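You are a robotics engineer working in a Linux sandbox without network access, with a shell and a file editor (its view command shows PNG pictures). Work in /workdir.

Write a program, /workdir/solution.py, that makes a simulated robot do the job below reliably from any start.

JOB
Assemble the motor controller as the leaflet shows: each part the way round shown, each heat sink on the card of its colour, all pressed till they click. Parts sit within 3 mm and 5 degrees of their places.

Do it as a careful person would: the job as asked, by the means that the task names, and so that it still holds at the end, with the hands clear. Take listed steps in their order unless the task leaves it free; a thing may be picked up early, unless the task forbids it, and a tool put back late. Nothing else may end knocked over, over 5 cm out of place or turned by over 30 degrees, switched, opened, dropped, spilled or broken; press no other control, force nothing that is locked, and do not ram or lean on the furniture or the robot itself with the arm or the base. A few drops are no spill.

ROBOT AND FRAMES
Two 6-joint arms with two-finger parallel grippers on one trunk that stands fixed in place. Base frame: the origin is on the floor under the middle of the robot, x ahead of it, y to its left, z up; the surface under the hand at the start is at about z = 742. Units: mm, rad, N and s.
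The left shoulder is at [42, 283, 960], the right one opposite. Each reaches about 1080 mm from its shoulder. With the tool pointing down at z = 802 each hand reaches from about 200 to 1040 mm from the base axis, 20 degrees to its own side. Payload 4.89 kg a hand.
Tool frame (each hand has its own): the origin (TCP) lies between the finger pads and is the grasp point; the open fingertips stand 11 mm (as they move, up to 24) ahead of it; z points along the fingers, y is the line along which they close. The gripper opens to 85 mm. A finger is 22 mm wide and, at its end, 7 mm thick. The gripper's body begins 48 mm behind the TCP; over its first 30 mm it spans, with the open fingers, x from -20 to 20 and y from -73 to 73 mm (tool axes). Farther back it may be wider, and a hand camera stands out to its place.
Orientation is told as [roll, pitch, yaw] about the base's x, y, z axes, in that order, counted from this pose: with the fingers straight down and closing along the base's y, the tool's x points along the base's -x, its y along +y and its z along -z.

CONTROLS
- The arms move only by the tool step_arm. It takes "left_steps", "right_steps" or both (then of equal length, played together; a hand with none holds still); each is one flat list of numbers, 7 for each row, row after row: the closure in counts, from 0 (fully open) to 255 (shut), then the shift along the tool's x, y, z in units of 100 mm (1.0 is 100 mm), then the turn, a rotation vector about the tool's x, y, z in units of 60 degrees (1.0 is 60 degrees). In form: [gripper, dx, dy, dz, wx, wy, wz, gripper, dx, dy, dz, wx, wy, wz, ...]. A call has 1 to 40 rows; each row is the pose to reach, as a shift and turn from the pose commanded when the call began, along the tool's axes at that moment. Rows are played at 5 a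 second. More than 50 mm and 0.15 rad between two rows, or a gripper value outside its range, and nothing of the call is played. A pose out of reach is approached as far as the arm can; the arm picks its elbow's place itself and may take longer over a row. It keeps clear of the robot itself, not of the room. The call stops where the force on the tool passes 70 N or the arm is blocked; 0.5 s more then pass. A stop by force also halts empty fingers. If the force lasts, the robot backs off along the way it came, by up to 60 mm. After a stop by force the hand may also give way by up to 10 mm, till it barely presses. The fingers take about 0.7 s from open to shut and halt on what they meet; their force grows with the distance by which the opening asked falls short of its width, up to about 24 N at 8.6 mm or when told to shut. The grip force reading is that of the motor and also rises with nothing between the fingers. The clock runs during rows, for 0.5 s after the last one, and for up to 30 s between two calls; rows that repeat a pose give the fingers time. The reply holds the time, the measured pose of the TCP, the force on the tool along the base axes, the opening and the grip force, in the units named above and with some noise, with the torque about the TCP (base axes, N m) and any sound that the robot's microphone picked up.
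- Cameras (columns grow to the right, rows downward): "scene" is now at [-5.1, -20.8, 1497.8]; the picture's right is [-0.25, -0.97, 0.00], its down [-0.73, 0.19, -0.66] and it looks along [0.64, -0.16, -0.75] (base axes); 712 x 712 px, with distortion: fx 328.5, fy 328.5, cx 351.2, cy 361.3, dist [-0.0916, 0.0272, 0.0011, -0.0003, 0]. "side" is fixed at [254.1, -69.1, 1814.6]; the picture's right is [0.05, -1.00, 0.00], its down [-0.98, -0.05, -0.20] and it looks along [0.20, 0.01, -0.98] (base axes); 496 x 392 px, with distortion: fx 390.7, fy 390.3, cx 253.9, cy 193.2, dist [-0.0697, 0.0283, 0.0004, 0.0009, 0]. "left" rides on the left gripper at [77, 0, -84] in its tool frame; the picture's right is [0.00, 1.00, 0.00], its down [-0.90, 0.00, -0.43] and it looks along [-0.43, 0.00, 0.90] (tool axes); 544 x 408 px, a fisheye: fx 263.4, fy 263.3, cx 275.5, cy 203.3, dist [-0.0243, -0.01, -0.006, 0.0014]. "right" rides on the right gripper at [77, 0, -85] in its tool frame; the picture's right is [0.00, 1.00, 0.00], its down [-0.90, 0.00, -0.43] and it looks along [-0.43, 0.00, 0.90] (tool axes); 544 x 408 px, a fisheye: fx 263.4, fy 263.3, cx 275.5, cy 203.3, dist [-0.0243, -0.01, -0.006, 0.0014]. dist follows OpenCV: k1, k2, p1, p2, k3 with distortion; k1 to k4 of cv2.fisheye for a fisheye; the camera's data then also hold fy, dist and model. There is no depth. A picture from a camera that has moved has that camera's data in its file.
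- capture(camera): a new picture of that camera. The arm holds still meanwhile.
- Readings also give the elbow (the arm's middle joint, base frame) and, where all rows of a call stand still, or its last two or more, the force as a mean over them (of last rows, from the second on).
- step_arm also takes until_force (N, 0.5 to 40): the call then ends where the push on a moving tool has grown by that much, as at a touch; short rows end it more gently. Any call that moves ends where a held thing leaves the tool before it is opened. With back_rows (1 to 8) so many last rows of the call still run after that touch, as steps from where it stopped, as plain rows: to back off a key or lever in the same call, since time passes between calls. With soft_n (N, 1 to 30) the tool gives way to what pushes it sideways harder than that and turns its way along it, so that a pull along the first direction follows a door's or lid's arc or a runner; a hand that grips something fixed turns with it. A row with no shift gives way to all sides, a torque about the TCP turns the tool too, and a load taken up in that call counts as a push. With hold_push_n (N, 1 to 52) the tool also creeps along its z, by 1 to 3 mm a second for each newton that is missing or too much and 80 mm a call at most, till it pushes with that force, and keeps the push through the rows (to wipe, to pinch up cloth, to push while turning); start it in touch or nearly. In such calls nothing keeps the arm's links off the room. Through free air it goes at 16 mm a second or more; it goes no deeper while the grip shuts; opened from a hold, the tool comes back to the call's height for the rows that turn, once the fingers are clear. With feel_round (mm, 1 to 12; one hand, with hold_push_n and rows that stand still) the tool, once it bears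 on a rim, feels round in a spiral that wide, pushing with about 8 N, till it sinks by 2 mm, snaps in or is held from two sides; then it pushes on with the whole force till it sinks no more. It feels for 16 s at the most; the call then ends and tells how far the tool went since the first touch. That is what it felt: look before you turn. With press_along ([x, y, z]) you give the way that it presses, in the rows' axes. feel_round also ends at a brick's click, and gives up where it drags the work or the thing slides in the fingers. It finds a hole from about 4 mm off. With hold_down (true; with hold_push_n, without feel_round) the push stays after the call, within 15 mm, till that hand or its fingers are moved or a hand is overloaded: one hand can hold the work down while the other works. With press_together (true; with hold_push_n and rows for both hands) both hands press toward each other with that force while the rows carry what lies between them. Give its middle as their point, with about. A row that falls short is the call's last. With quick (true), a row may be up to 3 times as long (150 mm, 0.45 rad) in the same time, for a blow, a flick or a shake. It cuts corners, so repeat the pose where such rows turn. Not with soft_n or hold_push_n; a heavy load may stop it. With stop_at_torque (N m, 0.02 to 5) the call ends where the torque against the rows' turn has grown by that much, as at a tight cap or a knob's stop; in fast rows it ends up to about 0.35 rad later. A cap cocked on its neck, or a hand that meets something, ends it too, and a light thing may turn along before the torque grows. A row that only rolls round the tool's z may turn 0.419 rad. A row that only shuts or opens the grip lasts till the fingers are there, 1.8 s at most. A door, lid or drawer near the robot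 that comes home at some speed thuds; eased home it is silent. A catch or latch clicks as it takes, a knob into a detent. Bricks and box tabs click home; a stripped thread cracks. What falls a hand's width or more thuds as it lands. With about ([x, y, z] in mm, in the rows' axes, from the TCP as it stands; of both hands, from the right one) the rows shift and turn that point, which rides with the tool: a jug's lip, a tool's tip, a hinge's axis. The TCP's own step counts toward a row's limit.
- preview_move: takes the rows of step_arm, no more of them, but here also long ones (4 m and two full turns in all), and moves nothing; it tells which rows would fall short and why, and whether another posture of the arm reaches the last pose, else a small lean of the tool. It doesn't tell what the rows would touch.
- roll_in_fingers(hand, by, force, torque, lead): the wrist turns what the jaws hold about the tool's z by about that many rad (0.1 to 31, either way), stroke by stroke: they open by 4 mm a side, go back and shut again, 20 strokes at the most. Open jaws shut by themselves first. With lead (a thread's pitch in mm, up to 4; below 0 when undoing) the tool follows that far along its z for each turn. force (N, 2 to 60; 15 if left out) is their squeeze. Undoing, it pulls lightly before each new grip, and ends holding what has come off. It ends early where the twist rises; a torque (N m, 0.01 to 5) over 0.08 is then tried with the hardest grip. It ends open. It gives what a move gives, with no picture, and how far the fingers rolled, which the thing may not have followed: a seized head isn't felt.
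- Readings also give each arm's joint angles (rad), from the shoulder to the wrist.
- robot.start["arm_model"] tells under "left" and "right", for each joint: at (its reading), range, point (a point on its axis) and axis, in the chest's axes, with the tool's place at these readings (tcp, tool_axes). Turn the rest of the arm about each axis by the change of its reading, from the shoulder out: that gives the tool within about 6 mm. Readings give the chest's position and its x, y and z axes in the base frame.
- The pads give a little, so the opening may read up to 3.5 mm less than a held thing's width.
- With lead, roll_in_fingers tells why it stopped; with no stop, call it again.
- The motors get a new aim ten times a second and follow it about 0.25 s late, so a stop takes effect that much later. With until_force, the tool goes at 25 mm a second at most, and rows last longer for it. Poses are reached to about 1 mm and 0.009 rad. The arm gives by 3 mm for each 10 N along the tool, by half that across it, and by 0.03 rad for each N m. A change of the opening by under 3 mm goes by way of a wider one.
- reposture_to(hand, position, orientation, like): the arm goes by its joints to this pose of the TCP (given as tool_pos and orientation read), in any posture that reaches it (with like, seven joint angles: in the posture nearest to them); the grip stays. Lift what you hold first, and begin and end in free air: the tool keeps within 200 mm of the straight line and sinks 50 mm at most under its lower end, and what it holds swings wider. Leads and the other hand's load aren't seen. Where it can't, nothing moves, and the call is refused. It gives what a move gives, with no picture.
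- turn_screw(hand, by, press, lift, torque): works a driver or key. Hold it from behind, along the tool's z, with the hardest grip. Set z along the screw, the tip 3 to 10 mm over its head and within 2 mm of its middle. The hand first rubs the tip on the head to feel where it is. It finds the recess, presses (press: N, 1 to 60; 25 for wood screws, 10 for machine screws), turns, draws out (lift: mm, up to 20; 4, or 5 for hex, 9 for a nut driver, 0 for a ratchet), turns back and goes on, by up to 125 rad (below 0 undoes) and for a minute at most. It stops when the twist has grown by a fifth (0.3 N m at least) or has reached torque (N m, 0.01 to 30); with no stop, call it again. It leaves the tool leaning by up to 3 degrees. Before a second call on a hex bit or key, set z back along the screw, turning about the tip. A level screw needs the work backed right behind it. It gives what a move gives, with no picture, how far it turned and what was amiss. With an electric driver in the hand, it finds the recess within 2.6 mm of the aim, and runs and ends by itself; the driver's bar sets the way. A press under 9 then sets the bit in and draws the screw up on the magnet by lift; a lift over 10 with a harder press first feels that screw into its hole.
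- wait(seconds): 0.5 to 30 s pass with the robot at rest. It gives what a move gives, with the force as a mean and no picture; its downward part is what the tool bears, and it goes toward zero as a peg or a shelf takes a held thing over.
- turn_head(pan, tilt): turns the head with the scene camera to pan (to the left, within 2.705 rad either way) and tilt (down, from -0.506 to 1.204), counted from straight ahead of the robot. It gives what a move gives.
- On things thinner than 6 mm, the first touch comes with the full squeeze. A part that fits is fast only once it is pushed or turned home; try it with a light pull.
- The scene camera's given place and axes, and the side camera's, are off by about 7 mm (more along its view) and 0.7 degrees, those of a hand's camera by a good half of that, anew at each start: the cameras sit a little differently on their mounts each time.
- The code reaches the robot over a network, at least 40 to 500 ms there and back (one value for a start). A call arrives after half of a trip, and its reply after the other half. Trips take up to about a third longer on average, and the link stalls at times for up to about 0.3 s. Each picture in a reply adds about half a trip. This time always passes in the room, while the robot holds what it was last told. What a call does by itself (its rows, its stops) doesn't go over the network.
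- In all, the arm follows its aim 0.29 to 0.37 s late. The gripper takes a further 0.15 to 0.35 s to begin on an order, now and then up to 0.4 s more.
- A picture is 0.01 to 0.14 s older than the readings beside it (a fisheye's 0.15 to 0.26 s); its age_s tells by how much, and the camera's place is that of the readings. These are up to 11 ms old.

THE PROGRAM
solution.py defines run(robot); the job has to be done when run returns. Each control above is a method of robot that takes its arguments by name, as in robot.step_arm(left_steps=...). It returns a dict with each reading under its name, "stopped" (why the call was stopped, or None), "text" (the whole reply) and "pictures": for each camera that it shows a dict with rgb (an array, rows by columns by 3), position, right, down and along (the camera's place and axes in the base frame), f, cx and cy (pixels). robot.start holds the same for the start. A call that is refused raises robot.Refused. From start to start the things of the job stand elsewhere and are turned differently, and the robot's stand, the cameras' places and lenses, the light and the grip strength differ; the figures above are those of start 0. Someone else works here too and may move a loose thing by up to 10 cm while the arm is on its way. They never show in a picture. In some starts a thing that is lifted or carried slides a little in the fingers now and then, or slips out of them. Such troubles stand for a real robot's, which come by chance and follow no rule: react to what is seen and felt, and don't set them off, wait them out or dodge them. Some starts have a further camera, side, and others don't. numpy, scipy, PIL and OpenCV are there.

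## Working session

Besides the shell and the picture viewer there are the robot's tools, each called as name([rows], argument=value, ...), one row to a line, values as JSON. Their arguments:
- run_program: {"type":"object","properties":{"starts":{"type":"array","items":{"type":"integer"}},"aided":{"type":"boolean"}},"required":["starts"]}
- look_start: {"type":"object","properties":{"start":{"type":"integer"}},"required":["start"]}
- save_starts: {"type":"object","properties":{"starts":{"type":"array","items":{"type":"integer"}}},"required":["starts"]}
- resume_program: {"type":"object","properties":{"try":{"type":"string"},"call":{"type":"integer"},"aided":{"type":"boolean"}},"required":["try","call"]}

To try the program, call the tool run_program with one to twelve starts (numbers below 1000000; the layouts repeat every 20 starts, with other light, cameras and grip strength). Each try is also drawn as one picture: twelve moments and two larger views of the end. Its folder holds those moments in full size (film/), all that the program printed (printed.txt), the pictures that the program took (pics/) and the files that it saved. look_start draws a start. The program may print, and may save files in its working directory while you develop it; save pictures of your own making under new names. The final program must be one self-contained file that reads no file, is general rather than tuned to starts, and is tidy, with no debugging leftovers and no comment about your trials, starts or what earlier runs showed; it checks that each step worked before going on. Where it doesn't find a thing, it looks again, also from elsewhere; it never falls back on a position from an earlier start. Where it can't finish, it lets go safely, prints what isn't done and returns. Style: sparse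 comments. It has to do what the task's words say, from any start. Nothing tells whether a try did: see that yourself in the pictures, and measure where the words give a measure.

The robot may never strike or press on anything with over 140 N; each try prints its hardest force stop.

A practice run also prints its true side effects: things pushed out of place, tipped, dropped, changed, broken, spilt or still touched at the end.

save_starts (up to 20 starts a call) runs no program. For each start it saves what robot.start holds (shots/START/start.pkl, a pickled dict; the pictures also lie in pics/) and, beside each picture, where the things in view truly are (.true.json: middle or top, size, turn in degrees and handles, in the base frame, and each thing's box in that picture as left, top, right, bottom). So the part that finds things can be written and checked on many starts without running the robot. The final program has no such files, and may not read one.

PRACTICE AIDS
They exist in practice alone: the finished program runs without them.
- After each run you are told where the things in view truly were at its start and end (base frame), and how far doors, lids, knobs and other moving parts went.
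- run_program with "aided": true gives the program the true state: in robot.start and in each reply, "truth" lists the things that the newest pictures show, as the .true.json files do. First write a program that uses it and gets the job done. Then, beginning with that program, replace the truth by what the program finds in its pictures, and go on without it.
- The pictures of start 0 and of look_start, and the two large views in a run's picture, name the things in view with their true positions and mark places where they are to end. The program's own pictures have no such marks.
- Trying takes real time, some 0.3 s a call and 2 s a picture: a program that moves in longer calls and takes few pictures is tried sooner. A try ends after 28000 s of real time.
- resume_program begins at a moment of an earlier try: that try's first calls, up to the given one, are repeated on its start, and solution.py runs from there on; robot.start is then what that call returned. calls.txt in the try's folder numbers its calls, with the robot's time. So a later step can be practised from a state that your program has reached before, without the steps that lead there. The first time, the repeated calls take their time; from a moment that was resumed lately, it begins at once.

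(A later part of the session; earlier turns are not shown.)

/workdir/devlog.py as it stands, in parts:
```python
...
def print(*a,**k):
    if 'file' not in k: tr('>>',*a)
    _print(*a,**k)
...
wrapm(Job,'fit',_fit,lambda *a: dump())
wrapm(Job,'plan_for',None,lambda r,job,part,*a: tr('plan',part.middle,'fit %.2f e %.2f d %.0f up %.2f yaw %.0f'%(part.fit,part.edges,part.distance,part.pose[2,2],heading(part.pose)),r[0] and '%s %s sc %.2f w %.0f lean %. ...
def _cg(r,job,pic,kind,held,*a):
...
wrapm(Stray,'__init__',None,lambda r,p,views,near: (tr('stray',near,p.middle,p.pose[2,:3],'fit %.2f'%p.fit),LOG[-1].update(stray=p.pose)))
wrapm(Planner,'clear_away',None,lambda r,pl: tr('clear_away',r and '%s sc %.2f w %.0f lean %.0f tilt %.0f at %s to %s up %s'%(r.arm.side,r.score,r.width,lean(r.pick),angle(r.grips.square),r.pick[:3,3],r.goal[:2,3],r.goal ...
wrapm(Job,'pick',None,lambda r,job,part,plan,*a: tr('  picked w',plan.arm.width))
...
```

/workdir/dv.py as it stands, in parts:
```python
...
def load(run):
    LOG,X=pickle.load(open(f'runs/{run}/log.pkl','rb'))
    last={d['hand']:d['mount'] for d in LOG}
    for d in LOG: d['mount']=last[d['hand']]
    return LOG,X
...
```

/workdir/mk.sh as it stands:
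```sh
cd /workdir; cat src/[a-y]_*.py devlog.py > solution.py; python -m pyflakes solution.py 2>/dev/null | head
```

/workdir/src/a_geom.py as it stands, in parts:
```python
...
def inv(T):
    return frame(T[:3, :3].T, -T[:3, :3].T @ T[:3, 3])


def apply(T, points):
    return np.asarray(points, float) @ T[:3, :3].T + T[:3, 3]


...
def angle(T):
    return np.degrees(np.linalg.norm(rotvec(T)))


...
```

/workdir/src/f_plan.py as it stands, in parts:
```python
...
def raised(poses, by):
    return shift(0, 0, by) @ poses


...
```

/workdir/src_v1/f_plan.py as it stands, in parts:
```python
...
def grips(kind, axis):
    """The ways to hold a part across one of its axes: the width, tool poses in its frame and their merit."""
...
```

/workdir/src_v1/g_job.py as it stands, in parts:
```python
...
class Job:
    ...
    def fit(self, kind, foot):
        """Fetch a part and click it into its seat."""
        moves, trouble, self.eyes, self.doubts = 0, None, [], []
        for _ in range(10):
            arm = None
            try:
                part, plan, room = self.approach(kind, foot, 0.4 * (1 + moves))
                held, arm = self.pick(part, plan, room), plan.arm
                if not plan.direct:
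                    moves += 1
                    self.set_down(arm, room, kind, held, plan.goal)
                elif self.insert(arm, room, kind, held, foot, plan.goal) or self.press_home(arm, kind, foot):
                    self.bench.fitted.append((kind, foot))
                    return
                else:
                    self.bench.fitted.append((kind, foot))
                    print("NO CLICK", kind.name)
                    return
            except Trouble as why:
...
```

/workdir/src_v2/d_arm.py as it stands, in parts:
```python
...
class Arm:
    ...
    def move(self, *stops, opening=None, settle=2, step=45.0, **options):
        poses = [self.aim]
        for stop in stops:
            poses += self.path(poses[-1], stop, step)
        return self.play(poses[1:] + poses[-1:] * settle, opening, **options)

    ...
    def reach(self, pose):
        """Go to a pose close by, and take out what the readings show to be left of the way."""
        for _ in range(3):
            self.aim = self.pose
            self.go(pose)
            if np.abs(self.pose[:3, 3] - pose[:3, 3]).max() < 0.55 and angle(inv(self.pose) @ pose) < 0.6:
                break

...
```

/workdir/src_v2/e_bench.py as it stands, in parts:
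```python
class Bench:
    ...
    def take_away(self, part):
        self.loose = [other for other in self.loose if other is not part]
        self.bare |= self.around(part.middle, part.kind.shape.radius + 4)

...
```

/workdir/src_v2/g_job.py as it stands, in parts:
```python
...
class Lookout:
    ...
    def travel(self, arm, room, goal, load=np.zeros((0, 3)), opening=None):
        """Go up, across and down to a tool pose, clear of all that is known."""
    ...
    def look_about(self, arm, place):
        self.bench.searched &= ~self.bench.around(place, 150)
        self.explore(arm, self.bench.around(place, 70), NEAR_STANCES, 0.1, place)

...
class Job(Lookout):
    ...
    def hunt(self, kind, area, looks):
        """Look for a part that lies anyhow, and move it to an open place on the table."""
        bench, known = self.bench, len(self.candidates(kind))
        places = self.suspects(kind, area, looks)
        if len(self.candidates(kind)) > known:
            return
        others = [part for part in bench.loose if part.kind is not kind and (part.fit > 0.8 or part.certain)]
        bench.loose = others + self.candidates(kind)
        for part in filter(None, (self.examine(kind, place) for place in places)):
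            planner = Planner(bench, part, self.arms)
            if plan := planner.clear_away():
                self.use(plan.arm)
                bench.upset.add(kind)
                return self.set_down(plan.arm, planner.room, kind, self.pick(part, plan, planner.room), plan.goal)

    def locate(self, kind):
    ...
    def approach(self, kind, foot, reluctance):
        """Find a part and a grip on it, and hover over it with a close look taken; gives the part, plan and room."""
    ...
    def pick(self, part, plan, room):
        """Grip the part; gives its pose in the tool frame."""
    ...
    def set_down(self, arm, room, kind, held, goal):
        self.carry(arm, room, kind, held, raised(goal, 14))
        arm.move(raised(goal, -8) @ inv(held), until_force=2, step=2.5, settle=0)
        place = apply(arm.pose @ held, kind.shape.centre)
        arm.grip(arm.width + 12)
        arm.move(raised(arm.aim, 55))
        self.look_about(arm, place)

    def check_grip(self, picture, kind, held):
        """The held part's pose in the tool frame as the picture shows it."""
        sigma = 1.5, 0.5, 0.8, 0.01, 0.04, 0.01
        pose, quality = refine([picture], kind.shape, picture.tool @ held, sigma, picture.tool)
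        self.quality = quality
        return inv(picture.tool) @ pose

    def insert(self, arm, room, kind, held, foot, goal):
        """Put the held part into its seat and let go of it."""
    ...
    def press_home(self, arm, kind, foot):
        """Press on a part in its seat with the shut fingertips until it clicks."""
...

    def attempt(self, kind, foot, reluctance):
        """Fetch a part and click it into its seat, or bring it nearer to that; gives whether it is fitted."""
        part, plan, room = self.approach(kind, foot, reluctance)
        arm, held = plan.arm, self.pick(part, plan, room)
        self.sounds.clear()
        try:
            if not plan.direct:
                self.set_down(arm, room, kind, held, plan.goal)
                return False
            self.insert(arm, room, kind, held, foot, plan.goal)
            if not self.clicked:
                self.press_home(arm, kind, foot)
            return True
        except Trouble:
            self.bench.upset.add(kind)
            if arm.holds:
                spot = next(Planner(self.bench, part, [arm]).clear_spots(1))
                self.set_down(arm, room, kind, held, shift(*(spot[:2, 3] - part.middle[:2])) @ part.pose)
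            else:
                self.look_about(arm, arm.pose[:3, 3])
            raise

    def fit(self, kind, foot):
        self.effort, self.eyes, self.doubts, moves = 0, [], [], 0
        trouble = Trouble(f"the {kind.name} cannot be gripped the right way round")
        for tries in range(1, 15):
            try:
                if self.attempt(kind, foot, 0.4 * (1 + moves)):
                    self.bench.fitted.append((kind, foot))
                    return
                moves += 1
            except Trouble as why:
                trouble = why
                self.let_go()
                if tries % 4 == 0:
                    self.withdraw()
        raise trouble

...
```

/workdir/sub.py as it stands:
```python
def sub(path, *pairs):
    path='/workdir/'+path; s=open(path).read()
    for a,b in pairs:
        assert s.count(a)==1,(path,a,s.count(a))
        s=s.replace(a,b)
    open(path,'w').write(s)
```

```bash
cd /workdir && cat src/e_bench.py src/e_stray.py
```

```text
class Bench:
    """What is known of the table: the board, the parts and where it is bare."""

    def __init__(self, board):
        self.board, self.loose, self.fitted, self.upset, self.failed_picks = board, [], [], set(), []
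        self.corner = np.round(board[:2, 3]) - (460, 520)
        self.cells = level_grid(self.corner + 0.5, self.corner + (960, 1200), 0, 2.0)
        self.bare = np.zeros(self.cells.shape[:2], bool)
        self.searched = np.zeros_like(self.bare)

    @property
    def table(self):
        return self.board[2, 3] - BOARD_HEIGHT

    def around(self, point, radius):
        return np.linalg.norm(self.cells[..., :2] - point[:2], axis=2) < radius

    def assembly(self, near=np.zeros(3), radius=np.inf):
        """The board with what is fitted to it, as far as it lies near a point of its frame."""
        pieces = BOARD.pieces[1:] + [(np.add(p[0], foot), *p[1:]) for kind, foot in self.fitted for p in kind.shape.pieces]
        return Shape(BOARD.pieces[:1] + [p for p in pieces if np.linalg.norm(np.subtract(p[0], near)[:2]) < radius], 2.0)

    def things(self, without=None):
        return [(BOARD, self.board), (BASE, self.board), *((kind.shape, self.board @ shift(*foot)) for kind, foot in self.fitted),
                *((part.kind.shape, part.pose) for part in self.loose if part is not without)]

    def needs(self, kind):
        return sum(name == kind.name for name, _ in STEPS) - sum(other is kind for other, _ in self.fitted)

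    def on_plate(self, points, margin):
        return (np.abs(apply(inv(self.board), points)[..., :2]) < BASE.high[:2] + margin).all(-1)

    def mark_bare(self, picture):
        """Note where a picture shows the bare table; gives the cells that it shows at all."""
        picture.backdrops = [(BASE, self.board)] + [(kind.block, self.board @ shift(*foot)) for kind, foot in self.fitted]
        floor = self.cells + self.table * UP
        sight = floor - picture.eye
        seen = np.linalg.norm(sight[..., :2], axis=2) < 1.8 * -sight[..., 2]
        seen[seen] = picture.sees(floor[seen], True)
        bare = seen & (family(picture.sample(picture.project(floor))) == 0)
        self.bare |= cv2.morphologyEx(np.uint8(bare), cv2.MORPH_OPEN, np.ones((3, 3), np.uint8)) > 0
        return seen

    def take_in(self, picture, focus=None):
        """Learn from a picture which parts lie on the table; near focus, look afresh."""
        seen, floor = self.mark_bare(picture), self.cells + self.table * UP
        self.searched |= cv2.erode(np.uint8(self.shows_well(picture, floor, False)), np.ones((17, 17), np.uint8)) > 0

        def in_focus(point):
            return focus is not None and np.linalg.norm((point - focus)[:2]) < 40

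        before, self.loose, weak, found, tried = [old for old in self.loose if self.needs(old.kind)], [], [], [], []
        for old in before:
            if in_focus(old.middle):
                found.append(old.seen_again(picture, 3))
            elif not self.shows_well(picture, old.middle + 0.7 * (old.kind.block.corners - old.kind.shape.centre)).all():
                self.loose.append(old)
            elif (new := old.seen_again(picture, 1)).fit > 0 and (new.distance > 0.8 * old.distance or new.fit > 0.7):
                (self.loose if old.fit > 0.72 else weak).append(old)
        for near, kinds, alone in spot_blobs(picture, floor + 10 * UP):
            if any(np.linalg.norm((old.middle - near)[:2]) < 0.8 * old.kind.shape.radius for old in self.loose):
                continue
            for kind in filter(self.needs, kinds):
                repeat = any(other is kind and np.linalg.norm(near - place) < 6 for other, place in tried)
                if not repeat and (alone or in_focus(near) or kind in self.upset):
                    tried.append((kind, near))
                    rests = kind.rests if kind in self.upset else kind.rests[:1]
                    found += [try_rest(picture, kind, rest, near, self.table) for rest in rests]
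        found = [s.sharpened(picture) if s.distance < 240 else s for s in found
                 if s.fit > (0.25 if in_focus(s.middle) else 0.5) and s.share > 0.75]
        for new in sorted(found + weak, key=lambda s: -s.score * (0.5 + s.edges) * (1 if s.lies_as_usual else 0.93)):
            corners = apply(new.pose, new.kind.shape.corners)
            leans = self.on_plate(corners[corners[:, 2] < self.table + 5.5], -2).any()
            if new.fit > 0.5 and not leans and not any(new.overlaps(old) for old in self.loose):
                self.loose.append(new)
        for old in before:
            if old.fit > 0.65 and not any(old.overlaps(new) for new in self.loose):
                self.searched &= ~self.around(old.middle, 130) | seen

    @staticmethod
    def shows_well(picture, points, against_table=True):
        sight = points - picture.eye
        good = (np.linalg.norm(sight[..., :2], axis=-1) < 1.1 * -sight[..., 2]) & (np.linalg.norm(sight, axis=-1) < 380)
        good[good] = picture.sees(points[good], against_table)
        return good

    def take_away(self, part):
        self.loose = [other for other in self.loose if other is not part]
        self.bare |= self.around(part.middle, part.kind.shape.radius + 4)

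    def heights(self, without):
        """The height over the table of whatever may stand on each square millimetre."""
        def fill(image, points, value, rim=0):
            hull = cv2.convexHull(np.int32((points[:, 1::-1] - self.corner[::-1]) * 16))
            cv2.fillConvexPoly(image, hull, float(value), shift=4)
            if rim:
                cv2.polylines(image, [hull], True, float(value), 2 * rim, shift=4)

        free = cv2.resize(np.uint8(self.bare), None, fx=2, fy=2, interpolation=cv2.INTER_NEAREST)
        fill(free, apply(self.board, BASE.corners), 1, 12)
        for part in [part for part in self.loose if part.fit > 0.6] + [without] * bool(without):
            corners = apply(part.pose, part.kind.shape.corners)
            sight = corners - part.eye
            fill(free, np.vstack([corners, part.eye + sight * (self.table - part.eye[2]) / sight[:, 2:]]), 1, 5)
        free = cv2.morphologyEx(free, cv2.MORPH_CLOSE, np.ones((7, 7), np.uint8))
        _, labels, stats, _ = cv2.connectedComponentsWithStats(cv2.morphologyEx(free, cv2.MORPH_OPEN, np.ones((9, 9), np.uint8)))
        free = labels == 1 + stats[1:, cv2.CC_STAT_AREA].argmax()

        # What is not known to be bare may rise away from the robot as the leaflet does; walls stand round the table.
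        index = np.arange(len(free))[:, None]
        last_free = np.maximum.accumulate(np.where(free, index, -1), 0)
        next_free = np.minimum.accumulate(np.where(free, index, 2000)[::-1], 0)[::-1]
        heights = np.minimum(5 + 1.75 * (index - last_free), (next_free - last_free) ** 2 / 70).clip(30, 330)
        heights = np.float32(15 * np.ceil(heights / 15))
        heights[free | (last_free < 0)] = 0
        back, side = np.flatnonzero(free.sum(1) > 25)[-1], np.flatnonzero(free.sum(0) > 25)[0]
        heights[:, :side + 12] = np.minimum(heights[:, :side + 12], 45)
        heights[back + 12:], heights[:, :max(side - 26, 0)] = 2000, 2000

        blocks = [block for shape, pose in self.things(without) for block in apply(pose, shape.corners).reshape(-1, 8, 3)]
        known = np.zeros_like(heights)
        for block in sorted(blocks, key=lambda b: b[:, 2].max()):
            fill(known, block, np.ceil(block[:, 2].max() - self.table - 0.4))
        return np.maximum(heights, known)


class Room:
    """For any point over the table, its level distance to the nearest thing that reaches as high."""

    def __init__(self, bench, without=None):
        heights = bench.heights(without)
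        self.corner, self.table, self.levels = bench.corner, bench.table, np.unique(heights)
        self.gaps = np.stack([cv2.convertScaleAbs(cv2.distanceTransform(np.uint8(heights < level), cv2.DIST_L2, 5), alpha=2)
                              for level in self.levels])

    def gap(self, points, radii=0):
        level = np.searchsorted(self.levels[:-1], points[..., 2] - radii - self.table - 0.5)
        cell = np.clip(points[..., :2] - self.corner + 0.5, 0, np.array(self.gaps.shape[1:]) - 1).astype(int)
        return self.gaps[level, cell[..., 0], cell[..., 1]] / 2 - 0.5 - radii

    def clearance(self, arm, poses, width, play=0.0, load=np.zeros((0, 3))):
        """The room round arm, gripper and load at each tool pose; below zero if they touch or it is out of reach."""
        reach, _, links = arm.posture(poses)
        room = np.minimum(self.gap(links, arm.girth).min(1), reach)
        points, radii = gripper_points(width, play)
        points, radii = np.float32(np.vstack([points, load])), np.float32(np.append(radii, np.zeros(len(load))))
        for some in (np.s_[::16], np.s_[:]):
            for ok in np.array_split(np.flatnonzero(room > 0), 1 + len(poses) // 1000):
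                turn, place = np.float32(poses[ok, :3, :3]), np.float32(poses[ok, None, :3, 3])
                room[ok] = np.minimum(room[ok], self.gap(points[some] @ turn.mT + place, radii[some]).min(1))
        return room


def colour_cost(rgb, colour, light, glare, mean=None):
    """How unlikely each colour is for a paint, given the mean and spread of the light on it and of the glare."""
    mean = light[0] * colour + glare[0] if mean is None else mean
    spread = light[1] ** 2 * np.outer(colour, colour) + glare[1] ** 2 + 36 * np.eye(3)
    off = np.float32(rgb - mean)
    return 3 * np.log1p((off @ np.float32(np.linalg.inv(spread)) * off).sum(-1) / 3) + 0.5 * np.linalg.slogdet(spread)[1]


def paint_cost(rgb, paint, facing_up):
    colour = COLOURS[paint]
    if not facing_up:
        return colour_cost(rgb, colour, (0.45, 0.18), (5, 16))
    return colour_cost(rgb, colour, *((0.8, 0.25), (25, 40)) if np.ptp(colour) > 20 else ((1, 0.3), (12, 30)))


def surface_cost(rgb, paint, there, cost, span):
    """The same for a wide surface, whose colour is taken from the likely pixels round about."""
    weight = np.float32(there / (1 + (cost - cost.min()) ** 2 / 4) + 1e-6)
    mean, total = (cv2.blur(image, (span, span)) for image in (rgb * weight[..., None], weight))
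    return colour_cost(rgb, COLOURS[paint], (0, 0.17), (0, 12), mean / total[..., None])


class Evidence:
    """For each ray of a picture, how much better a kind's paints explain it than what is known to be there."""

    def __init__(self, picture, bench, kind, middle, radius, cell):
        self.eye, self.cell, self.kind, picture.backdrops = picture.eye, cell, kind, []
        self.grid = level_grid(middle[:2] - radius, middle[:2] + radius, middle[2], cell)
        rgb, rays = picture.sample(picture.project(self.grid)), (self.grid - self.eye).reshape(-1, 3)
        depth, look = np.full(len(rays), np.inf), np.ones(len(rays), int)
        for shape, pose in bench.things():
            back = inv(pose)
            if shape.radius + 1.5 * radius > np.linalg.norm(apply(pose, shape.centre) - middle):
                far, piece, axis = shape.cast(apply(back, self.eye), rays @ back[:3, :3].T)
                look = np.where(far < depth, 2 * shape.paint[piece] + (np.abs(pose[2, axis]) > 0.5), look)
                depth = np.minimum(depth, far)
        look = look.reshape(rgb.shape[:2])
        self.seen, known = picture.sees(self.grid), colour_cost(rgb, COLOURS[PAINT["pink"]], (0.85, 0.2), (5, 12))
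        for value in np.unique(look):
            cost, there = paint_cost(rgb, value // 2, value % 2), (look == value) & self.seen
            if value in (2 * PAINT["table"] + 1, 2 * PAINT["board"] + 1):
                cost = surface_cost(rgb, value // 2, there, cost, int(50 / cell))
                cost = np.minimum(surface_cost(rgb, value // 2, there, cost, int(50 / cell)), cost + 1.5)
            near = cv2.dilate(np.uint8(there), np.ones((3, 3), np.uint8), iterations=int(1.5 / cell + 0.5)) > 0
            known[near] = np.minimum(known, cost + 0.5 * ~there)[near]
        self.gains = np.zeros((len(PAINTS), 2, *look.shape), np.float32)
        for paint in np.unique(kind.shape.paint):
            for up in (0, 1):
                self.gains[paint, up] = np.where(self.seen, np.tanh((known - paint_cost(rgb, paint, up) - 0.7) / 2), 0)

    def cells(self, sight):
        corner = self.grid[0, 0] - self.eye
        cells = (sight[..., :2] * (corner[2] / sight[..., 2:]) - corner[:2]) / self.cell + 0.5
        return tuple(np.moveaxis(cells.clip(0, np.array(self.seen.shape) - 1).astype(int), -1, 0))

    def weigh(self, turns, middles):
        """For each way the part might lie, the evidence summed over the area that it would cover."""
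        points, normals, paints = self.kind.skin
        sight = np.float32(points @ turns.mT + (middles - self.eye)[:, None])
        normals = np.float32(normals @ turns.mT)
        area = np.maximum(-(normals * unit(middles - self.eye)[:, None]).sum(2), 0)
        gains = self.gains[(paints, (normals[..., 2] > 0.5) * 1, *self.cells(sight))]
        return np.stack([(area * gains).sum(1), area.sum(1)])

    def heat(self, points):
        """How strongly something of the kind's size and colours shows at each point."""
        paints = self.kind.skin[2]
        gain = self.gains[np.bincount(paints, minlength=len(PAINTS)) > 0.2 * len(paints)].max((0, 1)).clip(0)
        return cv2.GaussianBlur(gain, (0, 0), 0.3 * self.kind.shape.radius / self.cell)[self.cells(points - self.eye)]


class Stray:
    """A part that lies anyhow, on the board or leaning on something; fit is the share of it that the views bear out."""

    def __init__(self, views, near):
        self.kind, self.eye = views[0].kind, views[0].eye
        self.pose, self.fit = fit_anyhow(views, near)
        self.middle = apply(self.pose, self.kind.shape.centre)


def fit_anyhow(views, near):
    rng = np.random.default_rng(0)

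    def weigh(turns, middles):
        return sum(view.weigh(turns, middles) for view in views)

    def scatter(turns, middles, count, size):
        turn = Rotation.from_rotvec(rng.normal(0, 0.1 * size, (count * len(turns), 3))).as_matrix()
        return turn @ np.tile(turns, (count, 1, 1)), np.tile(middles, (count, 1)) + rng.normal(0, size, (len(turn), 3))

    turns = Rotation.random(200, rng).as_matrix()
    middles = near + rng.normal(0, 4, (len(turns), 3))
    scores = weigh(turns, middles)[0]
    for size in np.geomspace(3.5, 0.3, 24):
        new = scatter(turns, middles, 1200 // len(turns), size)
        turns, middles, scores = (np.concatenate([a, b]).reshape(-1, len(scores), *a.shape[1:])
                                  for a, b in zip((turns, middles, scores), (*new, weigh(*new)[0])))
        keep = np.argsort(-scores.max(0))[:int(0.85 * scores.shape[1]) + 1]
        best = scores.argmax(0)[keep], keep
        turns, middles, scores = turns[best], middles[best], scores[best]
    score, area = weigh(turns[:1], middles[:1])[:, 0]
    return frame(turns[0], middles[0]) @ shift(*-views[0].kind.shape.centre), score / area
```

```bash
cd /workdir && cat src/c_see.py; cat dv.py; cat tv.sh; cat t29.py
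```

```text
FAMILIES = (("table",), ("dark", "steel"), ("red",), ("orange", "yellow"), ("green", "teal"), ("blue",), ("purple",))


def chroma(rgb):
    rgb = np.log(np.maximum(rgb, 0) + 10)
    return np.stack([rgb[..., 0] - rgb[..., 1], rgb[..., 2] - rgb[..., 1]], -1)


def family(rgb):
    """Sort colours into FAMILIES by their hue."""
    index, paints = zip(*((i, PAINT[name]) for i, names in enumerate(FAMILIES[2:], 2) for name in names))
    tint = chroma(rgb)
    found = np.take(index, (tint @ unit(chroma(COLOURS[list(paints)])).T).argmax(-1))
    found[np.linalg.norm(tint - 0.4 * chroma(COLOURS[0]), axis=-1) < 0.27] = 1
    return found * ((np.linalg.norm(tint - chroma(COLOURS[0]), axis=-1) > 0.115) | (rgb[..., 1] < 65))


def balance(picture):
    """Scale the colours so that the table has its usual one."""
    rgb = picture.rgb[::4, ::4].reshape(-1, 3)
    rgb = rgb[(rgb.min(1) > 45) & (rgb.max(1) < 250)]
    hue = np.log(rgb[:, [0, 2]] / rgb[:, 1:2])
    middle = np.log(COLOURS[0, [0, 2]] / COLOURS[0, 1])
    for width in (0.2, 0.12, 0.07):
        near = np.linalg.norm(hue - middle, axis=1) < width
        if near.sum() < 200:
            return picture
        middle = np.median(hue[near], 0)
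    green = np.clip(np.percentile(rgb[near, 1], 60), 120, 215)
    picture.rgb = picture.rgb * (COLOURS[0] / (green * np.exp([middle[0], 0, middle[1]]))).astype(np.float32)
    return picture


class Patch:
    """A square view of a picture, aimed at a point, in which shapes can be tried against the bare table."""

    def __init__(self, picture, middle, radius, reach, cells=26):
        self.eye, self.middle = picture.eye, np.array(middle, float)
        sight = unit(self.middle - self.eye)
        right = unit(np.cross(picture.pose[:3, 1], sight))
        pixel = np.linalg.norm(self.middle - self.eye) / picture.focal[0]
        self.cell = max(0.9 * pixel, radius / cells)
        self.pad = int(reach / self.cell) + 1
        n = int((radius + 5) / self.cell) + 2 + self.pad
        steps = np.arange(-n, n + 1) * self.cell
        self.points = self.middle + steps[:, None, None] * np.cross(sight, right) + steps[None, :, None] * right
        self.inner = np.s_[self.pad:-self.pad, self.pad:-self.pad]
        self.seen, self.plain = picture.sees(self.points), picture.sees(self.points, True)
        rgb = picture.sample(picture.project(self.points))
        self.bare = self.plain & (family(rgb) == 0)
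        self.ground = np.median(rgb[self.bare], 0) if self.bare.sum() > 30 else COLOURS[0]
        self.blur = np.hypot(0.9 * pixel / self.cell, 0.8)
        self.deshadow = np.eye(3) - 0.6 * np.outer(unit(self.ground), unit(self.ground))
        self.gap = self.filtered((rgb - self.ground) * self.seen[..., None], 0.8)

    def filtered(self, image, blur):
        return cv2.GaussianBlur(np.float32(image @ self.deshadow), (0, 0), blur)

    def draw(self, shape, pose, points):
        """How the shape should differ from the table, how light and glare would change that, and its mask."""
        back = inv(pose)
        _, piece, axis = shape.cast(apply(back, self.eye), (points - self.eye).reshape(-1, 3) @ back[:3, :3].T)
        inside = (piece >= 0)[:, None]
        colour = shape.shade(piece, axis, pose, 0)
        level = inside * np.abs(pose[2, axis])[:, None] * np.ones(3)
        layers = colour - inside * self.ground, 0.3 * colour, 50 * level
        return [self.filtered(layer.reshape(points.shape), self.blur) for layer in layers], inside.reshape(points.shape[:2])

    @staticmethod
    def explained(match, gram):
        """The squared difference that the layers explain, given their products with the picture and each other."""
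        rest = match[..., 1:] - gram[0, 1:]
        stiff = gram[1:, 1:] + 0.01 * gram[0, 0] * np.eye(2)
        x = np.clip(rest @ np.linalg.inv(stiff + 1e-3), (-1.3, -0.1), (1.6, 3))
        return 2 * match[..., 0] - gram[0, 0] + (2 * x * rest - (x @ stiff) * x).sum(-1)

    def slide(self, shape, pose, crisp=False):
        """The shape's best score over all level shifts, and the shifted pose; crisp leaves out soft shadows."""
        gap, *layers = self.gap, *self.draw(shape, pose, self.points[self.inner])[0]
        if crisp:
            gap, *layers = (image - cv2.GaussianBlur(image, (0, 0), 3) for image in (gap, *layers))
        flat, gap = np.reshape(layers, (3, -1)), gap * self.plain[..., None]
        score = self.explained(np.stack([cv2.matchTemplate(gap, t, cv2.TM_CCORR) for t in layers], -1), flat @ flat.T)
        row, column = np.unravel_index(score.argmax(), score.shape)
        half = (len(self.points) - len(score)) // 2
        ray = self.points[row + half, column + half] - self.eye
        moved = self.eye + ray * (self.middle[2] - self.eye[2]) / ray[2] - self.middle
        return score.max() * self.cell ** 2, shift(*moved) @ pose

    def judge(self, shape, pose):
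        """The shape's score, how well it accounts for all that is in and round it, and the share of it seen."""
        layers, inside = self.draw(shape, pose, self.points)
        away = cv2.distanceTransform(np.uint8(~inside), cv2.DIST_L2, 3)
        near = (away < 2 + 3 / self.cell) & self.plain
        ring = near & (away > 2)
        used = (near | (inside & self.seen)) & ~(ring & self.bare)
        flat, gap = np.array([t[used].ravel() for t in layers]), self.gap[used].ravel()
        score = self.explained(flat @ gap, flat @ flat.T)
        fit = score / (gap @ gap + 1) - 0.4 * max(0.85 - self.bare[ring].sum() / (ring.sum() + 1), 0)
        return score * self.cell ** 2, fit, self.seen[inside].sum() / (inside.sum() + 1)


class Sighting:
    """A part as one picture shows it."""

    def __init__(self, kind, pose, picture, patch, edges=0.5):
        self.kind, self.pose, self.eye, self.patch, self.edges = kind, pose, picture.eye, patch, edges
        self.middle = apply(pose, kind.shape.centre)
        self.score, fit, self.share = patch.judge(kind.shape, pose)
        self.fit = min(fit + max(edges - 0.7, 0), 1)  # glare spoils the colours but not the edges
        self.distance = np.linalg.norm(self.middle - picture.eye)

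    @property
    def lies_as_usual(self):
        return self.pose[2, :3] @ self.kind.rests[0][2, :3] > 0.95

    @property
    def certain(self):
        """Whether it was seen well enough to be gripped; round things of the same colour fail by their edges."""
        plain = self.kind.paint in ("dark", "steel", "orange", "yellow")
        return self.distance < 235 and self.fit > 0.6 and self.edges > (0.45 if plain else 0.25)

    def overlaps(self, other):
        return np.linalg.norm(self.middle - other.middle) < 0.55 * (self.kind.shape.radius + other.kind.shape.radius)

    def sharpened(self, picture):
        """The same part, fitted to the picture's edges; it may also be half a turn round."""
        shape, trials = self.kind.shape, []
        for turn in (0,) if 180 in self.kind.turns and self.pose[2, 2] > 0.99 else (0, 180):
            pose = shift(*self.middle) @ spin("z", turn) @ shift(*-self.middle) @ self.pose
            sigma = (2, 2, 0.1, 0.003, 0.003, 0.1)
            pose, edges = refine([picture], shape, pose, sigma, reaches=(3, 2, 1.5), ground=self.patch.ground)
            trials.append(Sighting(self.kind, pose, picture, self.patch, edges))
        return max(trials, key=lambda s: s.score)

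    def seen_again(self, picture, reach):
        patch = Patch(picture, self.middle, self.kind.shape.radius, reach)
        return Sighting(self.kind, patch.slide(self.kind.shape, self.pose)[1], picture, patch)


def on_level(picture, point, z):
    ray = point - picture.eye
    return picture.eye + ray * (z - picture.eye[2]) / ray[2]


def try_rest(picture, kind, rest, near, floor, step=15):
    """Search turns and shifts of a part that lies in one way near a point."""
    shape = kind.shape
    middle = on_level(picture, near, floor + apply(rest, shape.centre)[2])
    patch = Patch(picture, middle, shape.radius, 8 + 0.4 * shape.radius)
    span = 360 // len(kind.turns) if abs(rest[2, 2]) > 0.99 else 360
    crisp = kind.paint == "dark" and np.linalg.norm(middle - picture.eye) < 260

    def at(yaw):
        return (*patch.slide(shape, shift(middle[0], middle[1], floor) @ spin("z", yaw) @ rest, crisp), yaw)

    trials = sorted((at(yaw) for yaw in range(0, span, step)), key=lambda t: -t[0])
    trials += [at(t[2] + d * step / 3) for t in trials[:2] for d in (-1, 1)]
    return Sighting(kind, max(trials, key=lambda t: t[0])[1], picture, patch)


def level_grid(low, high, z, cell):
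    x, y = np.meshgrid(np.arange(low[0], high[0], cell), np.arange(low[1], high[1], cell), indexing="ij")
    return np.stack([x, y, np.full_like(x, z)], -1)


def spot_board(picture, table):
    """The board's rough pose in a picture, or None."""
    grid = level_grid((100, -900), (1200, 900), table + BOARD_HEIGHT, 6.0)
    green = (family(picture.sample(picture.project(grid))) == family(COLOURS)[PAINT["board"]]) & picture.sees(grid)
    heat = cv2.blur(np.float32(green), (25, 25))
    if heat.max() < 0.3:
        return None
    middle = grid.reshape(-1, 3)[heat.argmax()]
    patch = Patch(picture, middle, BOARD.radius, 70, 40)
    trials = [(*patch.slide(BOARD, shift(*middle) @ spin("z", yaw)), yaw) for yaw in range(0, 360, 10)]
    _, pose, yaw = max(trials, key=lambda t: t[0])
    patch = Patch(picture, pose[:3, 3], BOARD.radius, 20, 60)
    trials = [patch.slide(BOARD, shift(*pose[:3, 3]) @ spin("z", yaw + d)) for d in np.arange(-7.5, 8, 1.5)]
    pose = max(trials, key=lambda t: t[0])[1]
    return pose if patch.judge(BOARD, pose)[1] > 0.5 else None


def spot_blobs(picture, grid):
    """Coloured spots amid bare table: a point of the level grid, the kinds it could be, and if it stands alone."""
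    rgb = picture.sample(picture.project(grid))
    colour, sight = family(rgb), grid - picture.eye
    seen = picture.sees(grid, True) & (np.linalg.norm(sight[..., :2], axis=2) < 1.25 * -sight[..., 2])
    bare, known = (cv2.blur(np.float32(mask), (41, 41)) for mask in (seen & (colour == 0), seen))
    masks = [((colour == 1) & (rgb[..., 1] < 90), ("dark",)), *((colour == i, FAMILIES[i]) for i in range(1, len(FAMILIES)))]
    for mask, paints in masks:
        heat = cv2.GaussianBlur(np.float32(seen & mask), (0, 0), 2.7) * (bare > 0.45 * known)
        _, labels, stats, _ = cv2.connectedComponentsWithStats(np.uint8(heat > 0.25))
        peaks = (heat > 0.3) & (heat == cv2.dilate(heat, np.ones((15, 15), np.uint8)))
        for near, label in zip(grid[peaks], labels[peaks]):
            yield near, [kind for kind in KINDS.values() if kind.paint in paints], stats[label, 2:4].max() < 36


def calibrate(pictures, board, mount, board_sigma):
    """Fit the board's pose and the camera's place on the hand to pictures of the board; also gives the fit's quality."""
    def placed(x):
        for picture in pictures:
            picture.pose = picture.tool @ mount @ twist(x[6:])
        return board @ twist(x[:6])

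    def misfit(x):
        pose = placed(x)
        return np.concatenate([edge_gaps(p, pose, e) for p, e in zip(pictures, edges)]), weight

    x, sigma = np.zeros(12), np.array([*board_sigma, 5, 5, 5, 0.01, 0.01, 0.01])
    edges = []
    for picture in pictures:
        patch = Patch(picture, board[:3, 3], BOARD.radius, 25, 60)
        own = max((patch.slide(BOARD, board @ spin("z", d)) for d in (-2, 0, 2)), key=lambda t: t[0])[1]
        own = refine([picture], BOARD, own, (5, 5, 8, 0.02, 0.02, 0.03), reaches=(6, 5, 4, 3, 2), ground=COLOURS[0])[0]
        edges.append(find_edges(picture, BOARD, own, 2, COLOURS[0]))
    weight = 0.3 * np.concatenate([e[3] for e in edges])
    for scale in (20, 5, 2):
        x = solve(misfit, x, sigma, scale, 2)
    for reach in (3, 2, 1.5):
        pose = placed(x)
        edges = [find_edges(p, BOARD, pose, reach, COLOURS[0]) for p in pictures]
        weight = 0.3 * np.concatenate([e[3] for e in edges])
        x = solve(misfit, x, sigma, 0.4 * reach, 3)
    quality = weight @ (np.abs(misfit(x)[0]) < 0.6) / (weight.sum() + 1)
    return placed(x), mount @ twist(x[6:]), quality
import glob,pickle,sys,json,time
import numpy as np, cv2
np.set_printoptions(precision=2,suppress=True,linewidth=200)
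for f in sorted(glob.glob('/workdir/src/[a-y]_*.py')): exec(compile(open(f).read(),f,'exec'))
def save(name,rgb): cv2.imwrite(name,np.ascontiguousarray(np.clip(rgb,0,255).astype(np.uint8)[...,::-1]))
def grid(ims,n):
    ims=list(ims)
    while len(ims)%n: ims.append(np.zeros_like(ims[0]))
    return np.vstack([np.hstack(ims[i:i+n]) for i in range(0,len(ims),n)])
def reading(r,h): return frame(Rotation.from_euler('xyz',r[h+'_orientation']).as_matrix()@TOOL_DOWN,r[h+'_tool_pos'])
MOUNT=frame(Rotation.from_matrix(np.array([[0,1,0],[-.9026,0,-.4305],[-.4305,0,.9026]]).T).as_matrix(),[77,0,-85])
X0={'right':np.array([1.533,-3.507,5.814,-6.691e-3,-3.24e-3,-2.363e-3]),'left':np.array([-1.496,-0.52,1.836,3.219e-3,-0.553e-3,2.236e-3])}
def logpic(d,X=X0):
    h=d['hand']; return Picture(d['pic'],reading(d['last'],h)@MOUNT@twist(X[h]))
def overlay(pic,shape,pose,half=30,n=400,P=None,ground=None,up=None):
    P=apply(pose,shape.centre) if P is None else P
    d=unit(P-pic.eye); up=-pic.pose[:3,1]*-1 if up is None else up
    ex=unit(np.cross(d,up)); ey=np.cross(d,ex); s=2*half/n
    j,i=np.meshgrid(np.arange(n)-(n-1)/2,np.arange(n)-(n-1)/2)
    im=np.clip(pic.sample(pic.project(P+s*(j[...,None]*ex+i[...,None]*ey))),0,255).astype(np.uint8).copy()
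    if shape is not None:
        q=apply(pose,shape.outline(pic,pose,ground)[0])-pic.eye
        q=q/(q@d)[:,None]*np.linalg.norm(P-pic.eye)
        for a,b in zip(q@ex/s+(n-1)/2,q@ey/s+(n-1)/2): cv2.circle(im,(int(a*16),int(b*16)),14,(255,0,255) if im[int(np.clip(b,0,n-1)),int(np.clip(a,0,n-1)),1]>120 else (255,255,0),-1,cv2.LINE_AA,4)
    return im
NM={'green terminal block':'green terminal','orange terminal block':'orange terminal','black relay':'relay','processor module':'processor'}
def nm(n): return NM.get(n,n.replace(' driver','').replace(' blade',''))
def frompkl(d,mount=None):
    p=balance(Picture(d['pic'],d['tool']@(d['mount'] if mount is None else mount))); p.tool=d['tool']; p.blinds=[(gripper_shape(d['width']),d['tool'])]; p.tag=d['tag']; return p
import resource
def rss(): return resource.getrusage(resource.RUSAGE_SELF).ru_maxrss//1024
class Rb:
    def __init__(s,n): s.start=pickle.load(open(f'shots/{n%20}/start.pkl','rb'))
def load(run):
    LOG,X=pickle.load(open(f'runs/{run}/log.pkl','rb'))
    last={d['hand']:d['mount'] for d in LOG}
    for d in LOG: d['mount']=last[d['hand']]
    return LOG,X
def bench_of(X):
    b=Bench(X['board']); b.bare=np.unpackbits(X['bare'])[:b.bare.size].reshape(b.bare.shape)>0
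    for n,pose,eye,fit,dist in X['loose']:
        p=Sighting.__new__(Sighting); p.kind,p.pose,p.eye,p.fit,p.distance,p.edges=KINDS[n],pose,eye,fit,dist,.5; p.score=1e5; p.middle=apply(pose,p.kind.shape.centre); b.loose.append(p)
    b.fitted=[(KINDS[n],f) for n,f in X['fitted']]
    return b
class Fake(Rb):
    class Refused(Exception): pass
    def __init__(s,n,verbose=True):
        Rb.__init__(s,n); s.rep={k:v for k,v in s.start.items() if k!='pictures'}; s.T={h:reading(s.start,h) for h in ('left','right')}; s.verbose=verbose
    def step_arm(s,**k):
        h='left' if 'left_steps' in k else 'right'; r=np.reshape(k[h+'_steps'],(-1,7))[-1]
        T=s.T[h]=s.T[h]@twist(np.r_[r[1:4]*100,r[4:]*np.radians(60)])
        s.rep[h+'_tool_pos']=T[:3,3]; s.rep[h+'_orientation']=Rotation.from_matrix(T[:3,:3]@TOOL_DOWN).as_euler('xyz'); s.rep[h+'_width']=85.1-r[0]/3
        if s.verbose: print(h,len(k[h+'_steps'])//7,T[:3,3],np.degrees(s.rep[h+'_orientation']),rss())
        return dict(s.rep)
    def capture(s,camera): raise SystemExit
    def put(s,arm,T): s.T[arm.side]=arm.aim=arm.pose=T
# tv.sh run from-pattern lines
grep -v "  reach\|unti=5.*[^h]$" runs/$1/trace.txt | grep -A${3:-30} -m1 "$2" | sed 's/  */ /g; s/it sank and bears again, or is held from two sides/sank/' | cut -c1-${4:-170}
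from dv import *
from t12 import show
LOG,X=load('020_start22'); del LOG; b=bench_of(X); b.loose=[]
R=Rb(2); arms=[Arm(R,s,[]) for s in ('right','left')]; arms[0].calibrated=True; arms[1].parked=True; arms[0].keep_clear_of(arms[1]); arms[1].keep_clear_of(arms[0])
def mk(k,pose):
    p=Sighting.__new__(Sighting); p.kind=k; p.pose=pose; p.fit=.9; p.middle=apply(pose,k.shape.centre); p.eye=p.middle+200*UP; return p
if __name__=='__main__':
  k=KINDS['red fuse']
  for xy in ():
    p=mk(k,shift(*xy,b.table)@spin('z',-55)@k.rests[0]); t=time.time(); r=Planner(b,p,arms).choose((98,20,2.6),.4)
    print(type(r).__name__,r and show(p,r),r and r.pick[:3,3],'%.0f s'%(time.time()-t))
  done=set()
  for i,(n,f) in enumerate(STEPS):
    k=KINDS[n]; key=n.split()[-1] if 'term' not in n else n
    if key in done: continue
    done.add(key); b.fitted=[(KINDS[a],c) for a,c in STEPS[:i]]
    for rest in k.rests[-1:]:
        pose=shift(470,-120,b.table)@spin('z',30)@rest; out=[]; t=time.time()
        for m in range(5):
            p=mk(k,pose); r=Planner(b,p,arms).choose(f,.4*(1+m))
            if not r: out.append('NONE'); break
            out.append('%s%s(%.1f l%.0f/%.0f up%.2f)'%('D' if r.direct else 'T','r' if isinstance(r,Rake) or r.grips.rough else '',r.score,np.degrees(np.arccos(-r.pick[2,2])),np.degrees(np.arccos(-(r.goal@inv(pose)@r.pick)[2,2])),r.goal[2,2]))
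            if r.direct: break
            pose=r.goal
            if .5<pose[2,2]<.95 and all(abs(q[2,2]-pose[2,2])>.01 for q in k.rests): pose=shift(*pose[:2,3],b.table)@spin('z',heading(pose))@k.rests[0]
        print(n,rest[2,:3],*out,'%.0f s'%(time.time()-t),flush=True)
```

```bash
cd /workdir && cat > e1.py <<'EOF'
from sub import sub
sub('src/g_job.py',
('''                return self.set_down(plan.arm, planner.room, kind, self.pick(part, plan, planner.room), plan.goal)
''','''                return self.carry_out(part, plan, planner.room)
'''),
('''        arm.move(raised(goal, -8) @ inv(held), until_force=2, step=2.5, settle=0)
''','''        arm.move(raised(goal, -25) @ inv(held), until_force=2, step=2.5, settle=0)
'''),
('''    def check_grip(self''','''    def rake(self, part, plan, room):
        """Draw the part over the table with the fingertips."""
        arm = plan.arm
        self.bench.failed_picks.append(plan.pick)
        self.travel(arm, room, raised(plan.pick, 36), opening=plan.width)
        arm.reach(raised(plan.pick, 36))
        self.effort, self.eyes = 0, []
        if arm.move(plan.pick, until_force=3) or arm.pose[2, 3] < plan.pick[2, 3] + 2:
            arm.move(plan.goal, until_force=6)
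            self.bench.take_away(part)
        place = (part.middle + apply(arm.pose @ inv(plan.pick), part.middle)) / 2
        arm.move(raised(arm.aim, 55))
        self.look_about(arm, place)

    def check_grip(self'''),
('''    def attempt(self, kind, foot, reluctance):
        """Fetch a part and click it into its seat, or bring it nearer to that; gives whether it is fitted."""
        part, plan, room = self.approach(kind, foot, reluctance)
        arm, held = plan.arm, self.pick(part, plan, room)
        self.sounds.clear()
        try:
            if not plan.direct:
                self.set_down(arm, room, kind, held, plan.goal)
                return False
            self.insert(arm, room, kind, held, foot, plan.goal)
            if not self.clicked:
                self.press_home(arm, kind, foot)
            return True
''','''    def carry_out(self, part, plan, room, foot=None):
        """Click the part into its seat, or move it on the table, as the plan has it."""
        if isinstance(plan, Rake):
            return self.rake(part, plan, room)
        arm, kind, held = plan.arm, part.kind, self.pick(part, plan, room)
        self.sounds.clear()
        try:
            if not plan.direct:
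                return self.set_down(arm, room, kind, held, plan.goal)
            self.insert(arm, room, kind, held, foot, plan.goal)
            if not self.clicked:
                self.press_home(arm, kind, foot)
'''),
('''                if self.attempt(kind, foot, 0.4 * (1 + moves)):
                    self.bench.fitted.append((kind, foot))
                    return
''','''                part, plan, room = self.approach(kind, foot, 0.4 * (1 + moves))
                self.carry_out(part, plan, room, foot)
                if plan.direct:
                    return self.bench.fitted.append((kind, foot))
'''))
sub('devlog.py',("angle(r.grips.square),r.pick","angle(r.grips.square) if hasattr(r,'grips') else -1,r.pick"),
("r[0].arm.side,'direct' if r[0].direct else 'table %s'%r[0].goal[:2,3]","r[0].arm.side,'direct' if r[0].direct else 'RAKE' if isinstance(r[0],Rake) else 'table %s up %.2f'%(r[0].goal[:2,3],r[0].goal[2,2])"))
EOF
python3 e1.py && sh mk.sh && cat > t30.py <<'EOF'
from dv import *
P=pickle.load(open('runs/021_start19/prev.pkl','rb'))
print(len(P))
import collections,re
c=collections.Counter(re.sub(r'[-\d.]+','#',p[3])[:260] for p in P)
for k,v in c.most_common(12): print(v,k)
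EOF
python3 t30.py
```

```text
380
303 every row is in reach
23 right hand would fall short: row #, # (row #: joint # at its end (# is at the shoulder); short by # mm and # rad; another posture of the arm reaches the last pose)
10 right hand would fall short: row # (row #: the arm would meet the robot's body; short by # mm and # rad; no clear posture reaches the last pose from here; it does with the tool turned by [#, #, #] rad about the base axes)
9 left hand would fall short: row #, # (row #: joint # at its end (# is at the shoulder); short by # mm and # rad; another posture of the arm reaches the last pose)
7 right hand would fall short: row # (row #: the arm would meet the other arm; short by # mm and # rad; no clear posture reaches the last pose from here; it does with the tool turned by [#, #, #] rad about the base axes)
7 left hand would fall short: row #, # (row #: the arm would meet the other arm; short by # mm and # rad; another posture of the arm reaches the last pose)
5 right hand would fall short: row #, # (row #: the arm would meet the robot's body; short by # mm and # rad; no clear posture reaches the last pose from here; it does with the tool turned by [#, #, #] rad about the base axes)
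3 right hand would fall short: row #, # (row #: the arm would meet the other arm; short by # mm and # rad; no clear posture reaches the last pose from here; it does with the tool turned by [#, #, #] rad about the base axes)
3 left hand would fall short: row # (row #: the arm would meet the robot's body; short by # mm and # rad; no clear posture reaches the last pose from here; it does with the tool turned by [#, #, #] rad about the base axes)
3 left hand would fall short: row # (row #: the arm would meet the other arm; short by # mm and # rad; no clear posture reaches the last pose from here; it does with the tool turned by [#, #, #] rad about the base axes)
2 right hand would fall short: row #, # (row #: joint # at its end (# is at the shoulder); short by # mm and # rad; no clear posture reaches the last pose from here; it does with the tool turned by [#, #, #] rad about the base axes)
2 left hand would fall short: row # (row #: the arm would meet the other arm; short by # mm and # rad; another posture of the arm reaches the last pose)
```

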